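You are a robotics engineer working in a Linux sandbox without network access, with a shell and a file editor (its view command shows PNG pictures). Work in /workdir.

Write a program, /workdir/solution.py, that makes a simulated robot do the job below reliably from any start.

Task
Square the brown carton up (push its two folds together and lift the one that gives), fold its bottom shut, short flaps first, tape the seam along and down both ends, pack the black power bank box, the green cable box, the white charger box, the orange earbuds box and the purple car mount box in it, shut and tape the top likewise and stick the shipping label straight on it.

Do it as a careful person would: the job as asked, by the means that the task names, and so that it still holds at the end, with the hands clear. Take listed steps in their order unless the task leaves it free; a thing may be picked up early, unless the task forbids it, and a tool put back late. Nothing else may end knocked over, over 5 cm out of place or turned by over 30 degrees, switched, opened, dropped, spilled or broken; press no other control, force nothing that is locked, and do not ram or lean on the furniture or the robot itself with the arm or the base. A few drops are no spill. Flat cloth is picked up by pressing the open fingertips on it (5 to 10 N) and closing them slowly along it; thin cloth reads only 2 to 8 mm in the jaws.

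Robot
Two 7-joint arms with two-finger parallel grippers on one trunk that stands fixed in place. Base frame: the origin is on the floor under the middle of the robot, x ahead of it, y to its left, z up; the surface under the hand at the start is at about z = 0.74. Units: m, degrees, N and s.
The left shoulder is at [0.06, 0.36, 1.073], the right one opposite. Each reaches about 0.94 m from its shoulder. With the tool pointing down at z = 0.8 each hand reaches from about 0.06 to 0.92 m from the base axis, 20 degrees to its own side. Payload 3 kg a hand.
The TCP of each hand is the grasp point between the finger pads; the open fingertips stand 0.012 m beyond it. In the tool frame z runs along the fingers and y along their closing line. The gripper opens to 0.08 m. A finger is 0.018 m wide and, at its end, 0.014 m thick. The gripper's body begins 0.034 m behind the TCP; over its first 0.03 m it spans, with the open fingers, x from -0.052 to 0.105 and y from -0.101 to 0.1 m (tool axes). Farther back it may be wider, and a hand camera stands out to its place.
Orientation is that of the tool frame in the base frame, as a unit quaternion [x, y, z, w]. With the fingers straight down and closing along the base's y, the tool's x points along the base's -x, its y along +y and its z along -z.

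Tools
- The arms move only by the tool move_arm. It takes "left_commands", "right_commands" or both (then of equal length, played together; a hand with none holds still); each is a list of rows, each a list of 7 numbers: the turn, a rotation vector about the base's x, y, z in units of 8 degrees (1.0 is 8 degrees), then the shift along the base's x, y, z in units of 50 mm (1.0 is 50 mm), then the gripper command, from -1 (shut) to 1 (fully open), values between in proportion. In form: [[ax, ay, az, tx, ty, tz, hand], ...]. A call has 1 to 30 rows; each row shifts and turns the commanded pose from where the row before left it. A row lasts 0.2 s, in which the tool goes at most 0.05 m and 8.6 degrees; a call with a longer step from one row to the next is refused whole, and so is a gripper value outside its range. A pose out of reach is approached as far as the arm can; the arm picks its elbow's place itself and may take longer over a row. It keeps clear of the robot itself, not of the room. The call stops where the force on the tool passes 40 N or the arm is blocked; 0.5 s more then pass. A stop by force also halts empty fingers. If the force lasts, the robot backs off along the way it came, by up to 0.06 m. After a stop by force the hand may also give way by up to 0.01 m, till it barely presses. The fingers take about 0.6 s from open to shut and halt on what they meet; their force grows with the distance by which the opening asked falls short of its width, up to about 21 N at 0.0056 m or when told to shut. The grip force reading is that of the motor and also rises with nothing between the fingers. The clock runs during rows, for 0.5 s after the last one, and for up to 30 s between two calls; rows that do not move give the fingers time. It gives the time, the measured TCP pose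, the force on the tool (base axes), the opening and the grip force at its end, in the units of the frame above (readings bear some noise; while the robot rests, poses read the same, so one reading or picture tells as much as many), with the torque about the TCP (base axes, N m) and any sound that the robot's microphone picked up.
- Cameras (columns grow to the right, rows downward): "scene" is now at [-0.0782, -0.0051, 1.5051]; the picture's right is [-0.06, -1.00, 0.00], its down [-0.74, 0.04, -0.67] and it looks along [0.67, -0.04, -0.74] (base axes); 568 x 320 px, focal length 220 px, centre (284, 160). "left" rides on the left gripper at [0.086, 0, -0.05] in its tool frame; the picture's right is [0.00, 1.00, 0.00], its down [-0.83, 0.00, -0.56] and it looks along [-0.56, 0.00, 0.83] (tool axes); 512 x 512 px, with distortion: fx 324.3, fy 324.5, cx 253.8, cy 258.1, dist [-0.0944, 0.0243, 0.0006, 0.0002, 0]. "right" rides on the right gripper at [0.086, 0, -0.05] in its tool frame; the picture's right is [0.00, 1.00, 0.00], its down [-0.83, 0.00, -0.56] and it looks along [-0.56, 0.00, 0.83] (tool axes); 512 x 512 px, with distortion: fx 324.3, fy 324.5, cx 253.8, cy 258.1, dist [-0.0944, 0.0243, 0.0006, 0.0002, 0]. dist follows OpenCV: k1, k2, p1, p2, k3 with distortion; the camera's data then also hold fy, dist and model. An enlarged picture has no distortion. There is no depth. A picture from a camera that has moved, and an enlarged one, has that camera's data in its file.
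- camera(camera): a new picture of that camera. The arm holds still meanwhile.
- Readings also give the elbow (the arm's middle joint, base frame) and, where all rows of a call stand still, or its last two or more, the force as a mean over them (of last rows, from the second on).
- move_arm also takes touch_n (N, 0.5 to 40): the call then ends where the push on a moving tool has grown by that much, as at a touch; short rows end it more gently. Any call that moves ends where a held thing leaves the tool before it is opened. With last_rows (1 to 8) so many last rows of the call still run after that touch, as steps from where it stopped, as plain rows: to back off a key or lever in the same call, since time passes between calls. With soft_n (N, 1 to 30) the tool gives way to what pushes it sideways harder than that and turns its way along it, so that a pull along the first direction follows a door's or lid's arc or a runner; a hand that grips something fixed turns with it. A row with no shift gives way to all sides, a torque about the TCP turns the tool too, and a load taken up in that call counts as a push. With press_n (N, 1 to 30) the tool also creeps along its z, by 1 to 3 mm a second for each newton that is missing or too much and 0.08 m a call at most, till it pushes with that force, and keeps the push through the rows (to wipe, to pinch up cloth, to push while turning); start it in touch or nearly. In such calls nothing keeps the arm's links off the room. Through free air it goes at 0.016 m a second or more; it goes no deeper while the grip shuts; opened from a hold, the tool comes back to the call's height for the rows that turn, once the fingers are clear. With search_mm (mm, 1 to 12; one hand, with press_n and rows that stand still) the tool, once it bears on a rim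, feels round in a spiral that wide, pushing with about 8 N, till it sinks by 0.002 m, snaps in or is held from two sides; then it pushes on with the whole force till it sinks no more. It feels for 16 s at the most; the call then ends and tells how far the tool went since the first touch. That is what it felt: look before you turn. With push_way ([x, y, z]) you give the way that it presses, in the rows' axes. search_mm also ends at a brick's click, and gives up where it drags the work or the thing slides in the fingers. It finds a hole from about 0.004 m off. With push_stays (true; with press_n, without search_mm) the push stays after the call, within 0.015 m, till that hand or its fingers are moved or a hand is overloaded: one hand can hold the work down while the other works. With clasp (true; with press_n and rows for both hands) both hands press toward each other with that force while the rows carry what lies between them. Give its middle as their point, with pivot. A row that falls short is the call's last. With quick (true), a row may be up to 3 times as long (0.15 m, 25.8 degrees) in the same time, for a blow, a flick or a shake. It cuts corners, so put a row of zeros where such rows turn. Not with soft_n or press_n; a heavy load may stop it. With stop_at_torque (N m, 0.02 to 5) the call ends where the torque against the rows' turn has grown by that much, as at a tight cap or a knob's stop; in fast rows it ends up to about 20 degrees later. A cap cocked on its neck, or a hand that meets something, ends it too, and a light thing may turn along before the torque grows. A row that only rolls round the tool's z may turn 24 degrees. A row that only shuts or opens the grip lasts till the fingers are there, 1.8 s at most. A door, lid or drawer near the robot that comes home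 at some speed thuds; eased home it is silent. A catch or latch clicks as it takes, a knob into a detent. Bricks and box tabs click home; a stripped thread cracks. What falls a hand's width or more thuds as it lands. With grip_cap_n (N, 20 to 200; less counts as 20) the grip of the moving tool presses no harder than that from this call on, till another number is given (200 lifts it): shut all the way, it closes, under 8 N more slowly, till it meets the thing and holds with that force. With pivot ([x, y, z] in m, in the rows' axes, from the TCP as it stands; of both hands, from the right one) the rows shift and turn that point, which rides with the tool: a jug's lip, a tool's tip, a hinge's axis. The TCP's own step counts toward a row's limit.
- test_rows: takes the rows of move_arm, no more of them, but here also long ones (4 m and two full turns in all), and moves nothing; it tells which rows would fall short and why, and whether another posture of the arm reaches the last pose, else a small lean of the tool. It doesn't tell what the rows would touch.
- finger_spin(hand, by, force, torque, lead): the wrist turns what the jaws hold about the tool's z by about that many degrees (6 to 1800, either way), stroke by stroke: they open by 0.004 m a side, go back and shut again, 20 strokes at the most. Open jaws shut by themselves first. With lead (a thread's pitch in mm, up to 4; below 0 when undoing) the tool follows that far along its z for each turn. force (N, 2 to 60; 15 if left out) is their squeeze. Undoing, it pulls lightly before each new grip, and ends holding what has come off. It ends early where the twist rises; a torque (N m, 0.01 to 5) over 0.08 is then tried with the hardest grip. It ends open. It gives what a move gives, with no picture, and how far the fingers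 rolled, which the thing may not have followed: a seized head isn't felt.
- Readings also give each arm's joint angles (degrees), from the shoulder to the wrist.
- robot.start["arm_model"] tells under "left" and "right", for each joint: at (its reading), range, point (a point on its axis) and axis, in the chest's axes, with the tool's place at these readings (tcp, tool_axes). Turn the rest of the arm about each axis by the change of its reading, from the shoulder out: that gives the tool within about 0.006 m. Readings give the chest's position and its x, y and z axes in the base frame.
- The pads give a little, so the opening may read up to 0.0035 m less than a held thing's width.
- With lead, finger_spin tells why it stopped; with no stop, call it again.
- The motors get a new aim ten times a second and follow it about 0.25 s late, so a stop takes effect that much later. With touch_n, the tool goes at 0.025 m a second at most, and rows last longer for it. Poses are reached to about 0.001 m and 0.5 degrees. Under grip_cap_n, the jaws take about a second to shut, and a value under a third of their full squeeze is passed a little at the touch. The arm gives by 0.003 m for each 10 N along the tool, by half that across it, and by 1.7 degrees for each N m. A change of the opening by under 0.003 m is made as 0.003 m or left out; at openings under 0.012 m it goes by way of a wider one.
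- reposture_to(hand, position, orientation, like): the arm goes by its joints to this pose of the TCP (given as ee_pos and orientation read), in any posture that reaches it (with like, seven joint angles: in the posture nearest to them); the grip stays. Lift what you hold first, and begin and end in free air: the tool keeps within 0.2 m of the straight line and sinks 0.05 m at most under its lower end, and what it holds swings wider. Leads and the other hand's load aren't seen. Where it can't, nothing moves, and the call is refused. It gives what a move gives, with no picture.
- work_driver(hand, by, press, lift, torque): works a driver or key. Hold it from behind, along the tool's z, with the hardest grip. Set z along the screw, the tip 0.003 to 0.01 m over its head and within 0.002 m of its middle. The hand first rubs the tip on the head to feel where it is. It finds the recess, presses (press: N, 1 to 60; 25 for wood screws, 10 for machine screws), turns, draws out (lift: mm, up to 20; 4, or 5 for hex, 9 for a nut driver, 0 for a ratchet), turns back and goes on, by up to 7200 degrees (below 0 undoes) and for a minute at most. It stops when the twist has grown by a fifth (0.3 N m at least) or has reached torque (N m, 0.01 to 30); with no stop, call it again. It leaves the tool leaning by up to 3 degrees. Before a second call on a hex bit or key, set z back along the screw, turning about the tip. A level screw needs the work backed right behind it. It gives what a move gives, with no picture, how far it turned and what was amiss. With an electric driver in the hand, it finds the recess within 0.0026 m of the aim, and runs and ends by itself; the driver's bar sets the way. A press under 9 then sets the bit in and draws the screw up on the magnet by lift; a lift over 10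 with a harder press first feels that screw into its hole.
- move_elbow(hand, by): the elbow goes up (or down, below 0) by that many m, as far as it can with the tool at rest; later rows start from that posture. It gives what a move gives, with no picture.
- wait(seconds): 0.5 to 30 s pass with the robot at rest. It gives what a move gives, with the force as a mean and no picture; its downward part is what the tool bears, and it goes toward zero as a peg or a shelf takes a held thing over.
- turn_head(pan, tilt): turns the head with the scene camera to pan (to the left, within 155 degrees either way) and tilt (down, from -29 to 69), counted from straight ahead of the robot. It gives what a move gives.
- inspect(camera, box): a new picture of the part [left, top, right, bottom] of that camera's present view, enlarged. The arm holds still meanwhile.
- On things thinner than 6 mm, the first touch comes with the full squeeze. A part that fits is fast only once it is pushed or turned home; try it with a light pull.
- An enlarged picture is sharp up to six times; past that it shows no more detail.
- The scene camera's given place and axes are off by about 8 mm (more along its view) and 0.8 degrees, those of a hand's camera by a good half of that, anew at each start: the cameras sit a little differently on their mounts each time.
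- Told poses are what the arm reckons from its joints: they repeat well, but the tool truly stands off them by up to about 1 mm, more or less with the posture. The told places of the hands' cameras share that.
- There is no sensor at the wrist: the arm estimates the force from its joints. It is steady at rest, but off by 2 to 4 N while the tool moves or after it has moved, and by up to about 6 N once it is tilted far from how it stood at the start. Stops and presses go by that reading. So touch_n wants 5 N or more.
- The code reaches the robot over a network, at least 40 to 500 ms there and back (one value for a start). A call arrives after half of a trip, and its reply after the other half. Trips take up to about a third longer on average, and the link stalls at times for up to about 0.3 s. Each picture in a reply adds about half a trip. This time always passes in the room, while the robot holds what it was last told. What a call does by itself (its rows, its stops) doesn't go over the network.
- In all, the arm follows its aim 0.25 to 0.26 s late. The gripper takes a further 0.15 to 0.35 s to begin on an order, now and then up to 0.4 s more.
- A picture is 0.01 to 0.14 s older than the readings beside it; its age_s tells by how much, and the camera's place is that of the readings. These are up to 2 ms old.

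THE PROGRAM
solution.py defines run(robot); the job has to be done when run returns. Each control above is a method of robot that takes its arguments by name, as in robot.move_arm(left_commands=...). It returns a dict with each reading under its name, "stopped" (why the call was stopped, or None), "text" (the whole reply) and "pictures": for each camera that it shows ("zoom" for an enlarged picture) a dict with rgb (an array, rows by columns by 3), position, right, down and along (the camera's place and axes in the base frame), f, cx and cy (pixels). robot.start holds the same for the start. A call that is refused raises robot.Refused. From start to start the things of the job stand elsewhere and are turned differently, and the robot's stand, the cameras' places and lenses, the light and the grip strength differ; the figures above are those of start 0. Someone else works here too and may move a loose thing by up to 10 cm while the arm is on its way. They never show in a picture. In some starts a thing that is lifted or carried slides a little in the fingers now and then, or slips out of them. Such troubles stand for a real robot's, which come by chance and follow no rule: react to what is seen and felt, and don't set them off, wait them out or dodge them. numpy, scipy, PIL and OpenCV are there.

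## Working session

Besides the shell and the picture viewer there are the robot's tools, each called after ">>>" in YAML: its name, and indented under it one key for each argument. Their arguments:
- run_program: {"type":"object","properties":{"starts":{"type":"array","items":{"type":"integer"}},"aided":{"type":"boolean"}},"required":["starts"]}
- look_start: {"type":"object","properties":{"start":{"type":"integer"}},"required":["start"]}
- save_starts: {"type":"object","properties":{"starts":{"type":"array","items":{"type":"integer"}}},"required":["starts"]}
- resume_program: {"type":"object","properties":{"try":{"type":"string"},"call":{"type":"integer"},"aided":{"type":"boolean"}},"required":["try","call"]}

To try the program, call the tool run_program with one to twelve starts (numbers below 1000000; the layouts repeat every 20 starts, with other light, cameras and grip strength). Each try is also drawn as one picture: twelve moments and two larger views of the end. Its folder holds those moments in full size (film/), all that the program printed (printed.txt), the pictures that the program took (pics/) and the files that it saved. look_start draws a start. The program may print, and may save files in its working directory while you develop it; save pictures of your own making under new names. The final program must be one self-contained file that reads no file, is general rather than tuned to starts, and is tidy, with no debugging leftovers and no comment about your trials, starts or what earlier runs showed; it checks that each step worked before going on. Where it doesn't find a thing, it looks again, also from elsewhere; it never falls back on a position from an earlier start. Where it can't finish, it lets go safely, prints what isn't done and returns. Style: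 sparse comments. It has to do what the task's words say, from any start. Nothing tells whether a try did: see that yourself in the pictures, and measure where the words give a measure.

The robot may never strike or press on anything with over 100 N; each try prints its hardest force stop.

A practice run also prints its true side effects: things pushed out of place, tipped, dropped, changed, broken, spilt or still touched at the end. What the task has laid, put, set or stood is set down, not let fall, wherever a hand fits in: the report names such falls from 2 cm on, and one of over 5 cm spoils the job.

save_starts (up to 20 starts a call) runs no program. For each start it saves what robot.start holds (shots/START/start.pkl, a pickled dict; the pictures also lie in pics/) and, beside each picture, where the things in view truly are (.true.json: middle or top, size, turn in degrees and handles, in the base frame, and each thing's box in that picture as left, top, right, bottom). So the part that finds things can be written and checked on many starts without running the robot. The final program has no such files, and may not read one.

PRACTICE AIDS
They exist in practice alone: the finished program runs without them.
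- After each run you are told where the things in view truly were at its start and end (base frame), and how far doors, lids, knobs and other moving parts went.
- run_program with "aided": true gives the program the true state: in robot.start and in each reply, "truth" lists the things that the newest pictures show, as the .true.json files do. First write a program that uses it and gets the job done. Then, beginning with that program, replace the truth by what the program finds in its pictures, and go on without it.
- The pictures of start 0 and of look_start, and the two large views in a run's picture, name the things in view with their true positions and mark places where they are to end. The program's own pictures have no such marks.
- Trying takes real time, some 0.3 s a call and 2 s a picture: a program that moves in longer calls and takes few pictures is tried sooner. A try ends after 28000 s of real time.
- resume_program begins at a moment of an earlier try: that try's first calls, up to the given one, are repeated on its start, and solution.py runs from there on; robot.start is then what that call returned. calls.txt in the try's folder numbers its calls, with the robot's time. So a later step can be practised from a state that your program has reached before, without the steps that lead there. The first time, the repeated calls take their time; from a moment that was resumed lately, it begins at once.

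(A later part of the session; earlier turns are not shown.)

View /workdir/tmp/a.png

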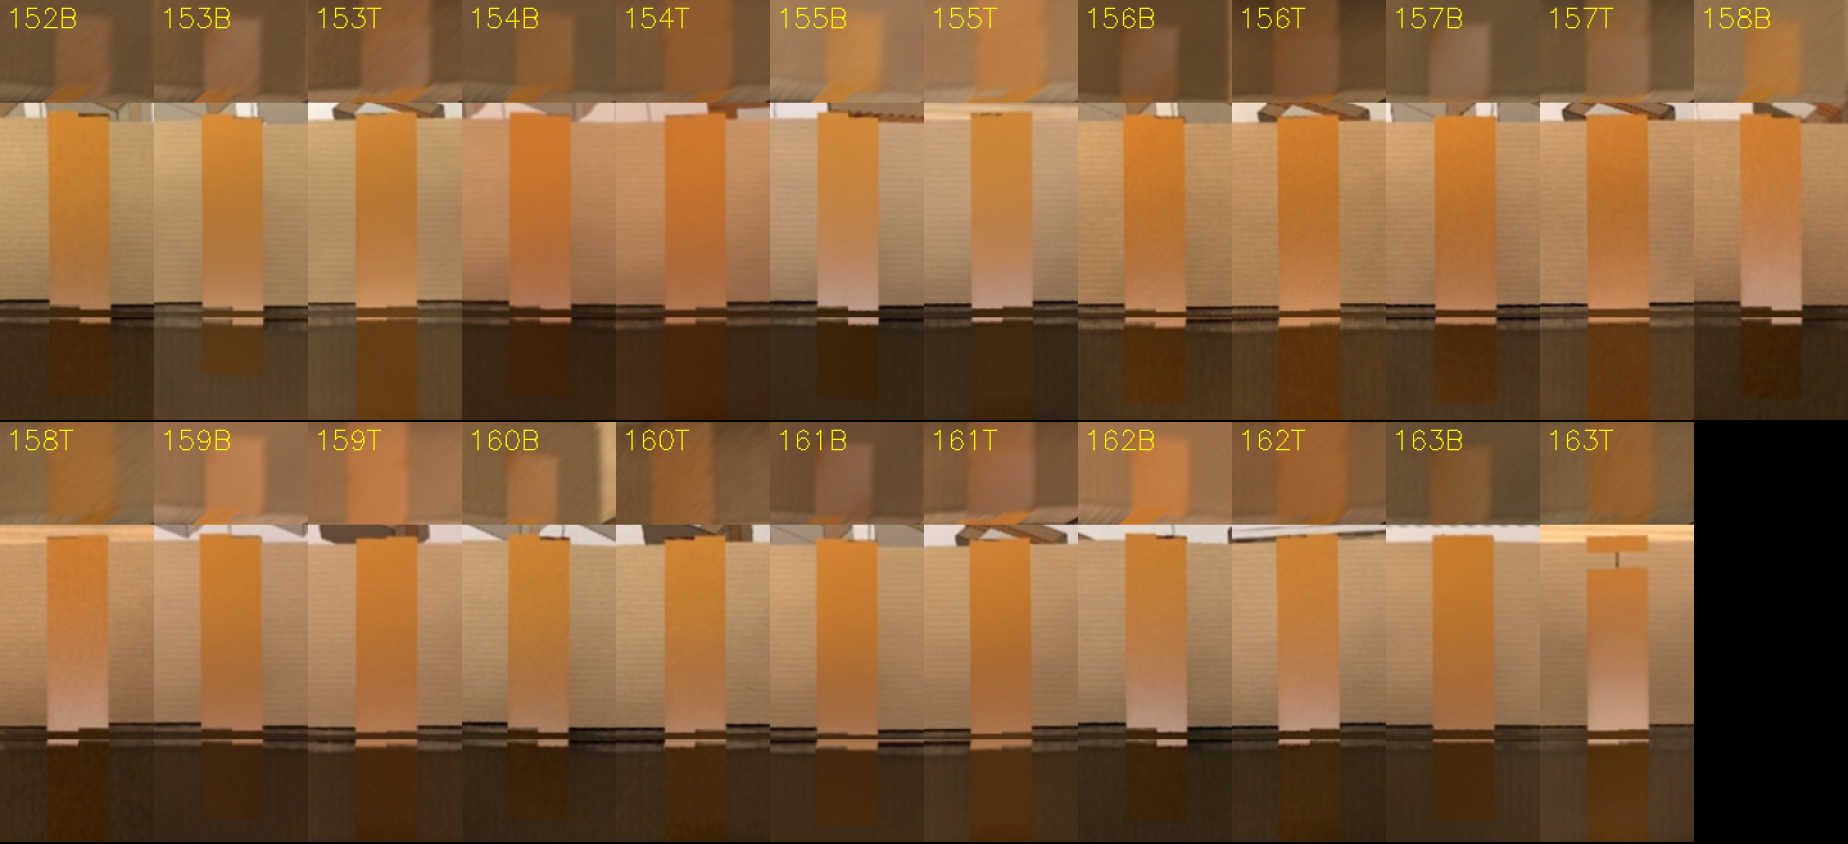

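```bash
cd /workdir; wc -l dev/*.py solution.py
```

```text
   237 dev/aided.py
    28 dev/base0.py
    10 dev/build.py
   241 dev/core.py
    42 dev/data.py
   463 dev/job.py
   106 dev/job_old.py
    19 dev/mont.py
    22 dev/orth.py
   272 dev/p1_core.py
   677 dev/p2_vision.py
   733 dev/p3_job.py
   210 dev/p4_dev.py
    89 dev/p5_drill.py
    14 dev/sheet.py
    23 dev/vis0.py
  1679 solution.py
  4865 total
```

```bash
cd /workdir; cat dev/p1_core.py
```

```text
"""Squares up a flat carton, tapes its bottom, packs five boxes, tapes its top and labels it."""
from contextlib import suppress
from functools import lru_cache, partial
from itertools import combinations, product

import cv2
import numpy as np
from scipy.optimize import least_squares
from scipy.spatial.transform import Rotation

HANDS = ('left', 'right')
SIDES = (1, -1)
X, Y, Z = np.eye(3)
inv, norm = np.linalg.inv, np.linalg.norm


class Stuck(Exception):
    """A step did not work."""


def sind(degrees):
    return np.sin(np.radians(degrees))


def cosd(degrees):
    return np.cos(np.radians(degrees))


def unit(v):
    v = np.asarray(v, float)
    return v / norm(v, axis=-1, keepdims=True)


def turn(axis, degrees):
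    return Rotation.from_rotvec(unit(axis) * np.radians(degrees)).as_matrix()


def rotvec(R):
    return Rotation.from_matrix(R).as_rotvec(degrees=True)


def pose(p=(0, 0, 0), R=np.eye(3)):
    T = np.eye(4)
    T[:3, :3], T[:3, 3] = R, p
    return T


def flat(x, y, z, yaw):
    return pose([x, y, z], turn(Z, yaw))


def yaw_of(T):
    return np.degrees(np.arctan2(T[1, 0], T[0, 0]))


def aim(z, x):
    """Tool axes with the fingers along z and the camera's side toward x."""
    z = unit(z)
    x = unit(x - z * np.dot(x, z))
    return np.column_stack([x, np.cross(z, x), z])


def at(T, p):
    return np.asarray(p, float) @ T[:3, :3].T + T[:3, 3]


def shifted(T, d):
    return pose(T[:3, 3] + d, T[:3, :3])


def raised(T, z):
    return shifted(T, max(0, z - T[2, 3]) * Z)


def about(point, axis, degrees):
    R = turn(axis, degrees)
    return pose(point - R @ point, R)


def between(A, B, t):
    R = Rotation.from_rotvec(t * rotvec(B[:3, :3] @ A[:3, :3].T), degrees=True).as_matrix()
    return pose(A[:3, 3] + t * (B[:3, 3] - A[:3, 3]), R @ A[:3, :3])


def apart(A, B):
    """Distance and angle between two poses."""
    return norm(A[:3, 3] - B[:3, 3]), norm(rotvec(A[:3, :3] @ B[:3, :3].T))


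def close(A, B, distance, angle):
    return np.less(apart(A, B), (distance, angle)).all()


DOWN = aim(-Z, -X)
TIP = pose(-0.012 * Z)  # the TCP as seen from the fingertips


class Arm:
    """Kinematics of one arm."""
    REST = np.array([0, 15, 15, 120, 20, 65, -45.])
    WEIGHT = np.array([1, 0.3, 1.5, 0.2, 0.35, 0.5, 0.1])

    def __init__(self, model, chest):
        self.zero, self.range = np.array(model['at']), np.array(model['range'])
        self.points = at(chest, model['point'])
        self.axes = unit(model['axis']) @ chest[:3, :3].T
        self.tool = chest @ pose(model['tcp'], Rotation.from_matrix(np.array(model['tool_axes']).T).as_matrix())

    def chain(self, q):
        T, points, axes = np.eye(4), [], []
        for p, a, d in zip(self.points, self.axes, q - self.zero):
            points.append(at(T, p))
            axes.append(T[:3, :3] @ a)
            T = T @ about(p, a, d)
        return T @ self.tool, np.array(points), np.array(axes)

    def solve(self, goal, seed):
        q = np.array(seed, float)
        for _ in range(60):
            T, points, axes = self.chain(q)
            miss = np.r_[goal[:3, 3] - T[:3, 3], 0.2 * np.radians(rotvec(goal[:3, :3] @ T[:3, :3].T))]
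            J = np.vstack([np.cross(axes, T[:3, 3] - points).T, 0.2 * axes.T])
            free = np.linalg.svd(J)[2][-1]
            step = J.T @ np.linalg.solve(J @ J.T + 2e-4 * np.eye(6), miss)
            step += 0.5 * free * (free @ (self.WEIGHT * np.radians(self.REST - q)))
            q = np.clip(q + np.degrees(step) * min(1, 0.4 / np.abs(step).max()), *(self.range + [3, -3]).T)
            if np.abs(step).max() < 2e-3:
                break
        return q, norm(miss)

    def posture(self, goal):
        tries = [self.solve(goal, [0, 20, 20, 120, bend, 65, roll]) for bend in (10, 70) for roll in (-150, -45, 60)]
        return min(tries, key=lambda t: 1e7 * max(t[1] - 0.002, 0) + self.WEIGHT @ (t[0] - self.REST) ** 2)[0]

    def reaches(self, goal):
        return close(self.chain(self.posture(goal))[0], goal, 0.003, 1)


class Rig:
    """Leads both hands by poses instead of rows."""

    def __init__(self, robot):
        self.robot, self.now = robot, robot.start
        chest = pose(self.now['chest position'], np.array(self.now['chest axes']).T)
        self.arms = {h: Arm(self.now['arm_model'][h], chest) for h in HANDS}
        self.cmd, self.idle, self.heard = {}, {}, ''
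        self.opening = {h: 0.08 for h in HANDS}
        self.settle(*HANDS)

    def call(self, name, **arguments):
        try:
            reply = getattr(self.robot, name)(**arguments)
        except self.robot.Refused as why:
            raise Stuck(f'{name} was refused ({why})')
        if 'left_ee_pos' in reply:
            self.now = reply
        return reply

    def tcp(self, h):
        return pose(self.now[h + '_ee_pos'], Rotation.from_quat(self.now[h + '_orientation']).as_matrix())

    def joints(self, h):
        return np.array(self.now[h + '_joint angles'])

    def gap(self, h):
        return self.now[h + '_finger_gap']

    def holds(self, h, width):
        return self.opening[h] == 0 and abs(self.gap(h) - width) < 0.007

    def load(self, h):
        """The force on a hand, counted from its last rest in free air."""
        return np.array(self.now[h + '_contact_force']) - self.idle[h]

    def settle(self, *hands):
        for h in hands:
            self.cmd[h], self.idle[h] = self.tcp(h), np.array(self.now[h + '_contact_force'])

    def move(self, left=None, right=None, speed=0.22, spin=38, grip=None, rest=0, free=False, **options):
        """Plays a pose or a list of poses for each hand; free says that they end in free air."""
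        ways = {h: w if isinstance(w, list) else [w] for h, w in zip(HANDS, (left, right)) if w is not None}
        self.opening.update(grip or {})
        for h in grip or {}:
            ways.setdefault(h, [self.cmd[h]])
        rows, last = {h: [] for h in ways}, {h: self.cmd[h] for h in ways}
        for i in range(max(map(len, ways.values()))):
            goal = {h: w[min(i, len(w) - 1)] for h, w in ways.items()}
            n = int(np.ceil(max(max(d / speed, a / spin, 0.01) for d, a in (apart(goal[h], last[h]) for h in ways)) / 0.2 - 1e-6))
            for h in ways:
                step = np.r_[rotvec(goal[h][:3, :3] @ last[h][:3, :3].T) / 8, (goal[h] - last[h])[:3, 3] / 0.05]
                rows[h] += [(step / n).tolist()] * n
            last = goal
        rows = {h: [row + [self.opening[h] / 0.04 - 1] for row in rows[h] + [[0.0] * 6] * max(rest, free)] for h in ways}
        self.heard = ''
        for k in range(0, max(map(len, rows.values())), 30):
            reply = self.call('move_arm', **{h + '_commands': rows[h][k:k + 30] for h in ways}, **options)
            self.heard += f"{reply.get('heard') or ''} "
            trouble = reply['stopped'] or next((reply[key] for key in reply if 'out of reach' in key), None)
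            if trouble:
                self.cmd.update({h: self.tcp(h) for h in ways})
                raise Stuck(trouble)
        self.cmd.update(last)
        if free:
            self.settle(*ways)

    def one(self, h, way, **options):
        self.move(**{h: way}, **options)

    def pairs(self, make, *way, **options):
        self.move(*[[make(s, *w) for w in way] for s in SIDES], **options)

    def grip(self, rest=0, **openings):
        self.move(grip=openings, rest=rest)

    def swing(self, h, goal, over):
        """Poses up to a height, across while the wrist turns as its joints would, and down to the goal."""
        arm, a, b = self.arms[h], raised(self.cmd[h], over), raised(goal, over)
        q0, q1 = self.joints(h), arm.posture(goal)
        if apart(a, b)[1] < 30 and abs(q1 - q0)[6] < 60:
            return [a, between(a, b, 0.5), b, goal]
        across = [pose(between(a, b, t)[:3, 3], arm.chain(q0 + t * (q1 - q0))[0][:3, :3]) for t in np.arange(1, 6) / 6]
        return [a, *across, b, goal]

    def go(self, left=None, right=None, over=0, **options):
        self.move(*[None if T is None else self.swing(h, T, over) for h, T in zip(HANDS, (left, right))], free=True, **options)

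    def repose(self, h, T, like):
        q = self.arms[h].solve(T, like)[0]
        self.call('reposture_to', hand=h, position=T[:3, 3].tolist(), like=q.tolist(),
                  orientation=Rotation.from_matrix(T[:3, :3]).as_quat().tolist())
        self.settle(h)

    def straighten(self, h, slack):
        """Brings an arm whose posture has drifted back to the plain one."""
        plain = self.arms[h].posture(self.cmd[h])
        if np.abs(self.joints(h) - plain).max() > slack:
            with suppress(Stuck):
                self.repose(h, self.cmd[h], plain)

    def park(self, *hands):
        """Takes empty hands up and out to their sides."""
        homes = {h: pose([0.42, s * 0.38, 1.13], DOWN) for h, s in zip(HANDS, SIDES) if h in hands}
        try:
            self.go(**homes, over=1.06, speed=0.24)
        except Stuck:
            for h, T in homes.items():
                self.feel(h, raised(self.cmd[h], 1.08), 20)
                self.repose(h, T, self.arms[h].posture(T))
        for h in hands:
            self.straighten(h, 15)

    def withdraw(self, *hands):
        """Backs empty hands off whatever they touch and parks them."""
        for h in hands:
            self.feel(h, self.tcp(h) @ pose(-0.03 * Z), 20)
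        self.park(*hands)

    def feel(self, h, T, force):
        """Goes slowly toward T and stops at a touch; gives how far it stayed short."""
        with suppress(Stuck):
            self.one(h, T, speed=0.06, touch_n=force)
        return apart(self.tcp(h), T)[0]

    def bear(self, h, T, way, force, most=0.009):
        """Goes to T and on along way till the hand presses with about that force."""
        self.one(h, T, speed=0.05, rest=2)
        gone = 0
        while (lack := force + self.load(h) @ way) > 2:
            if gone >= most:
                raise Stuck(f'the {h} hand finds nothing to press on')
            gone += min(lack / 2800, 0.003)
            self.one(h, shifted(T, gone * way), speed=0.03, rest=2)
```

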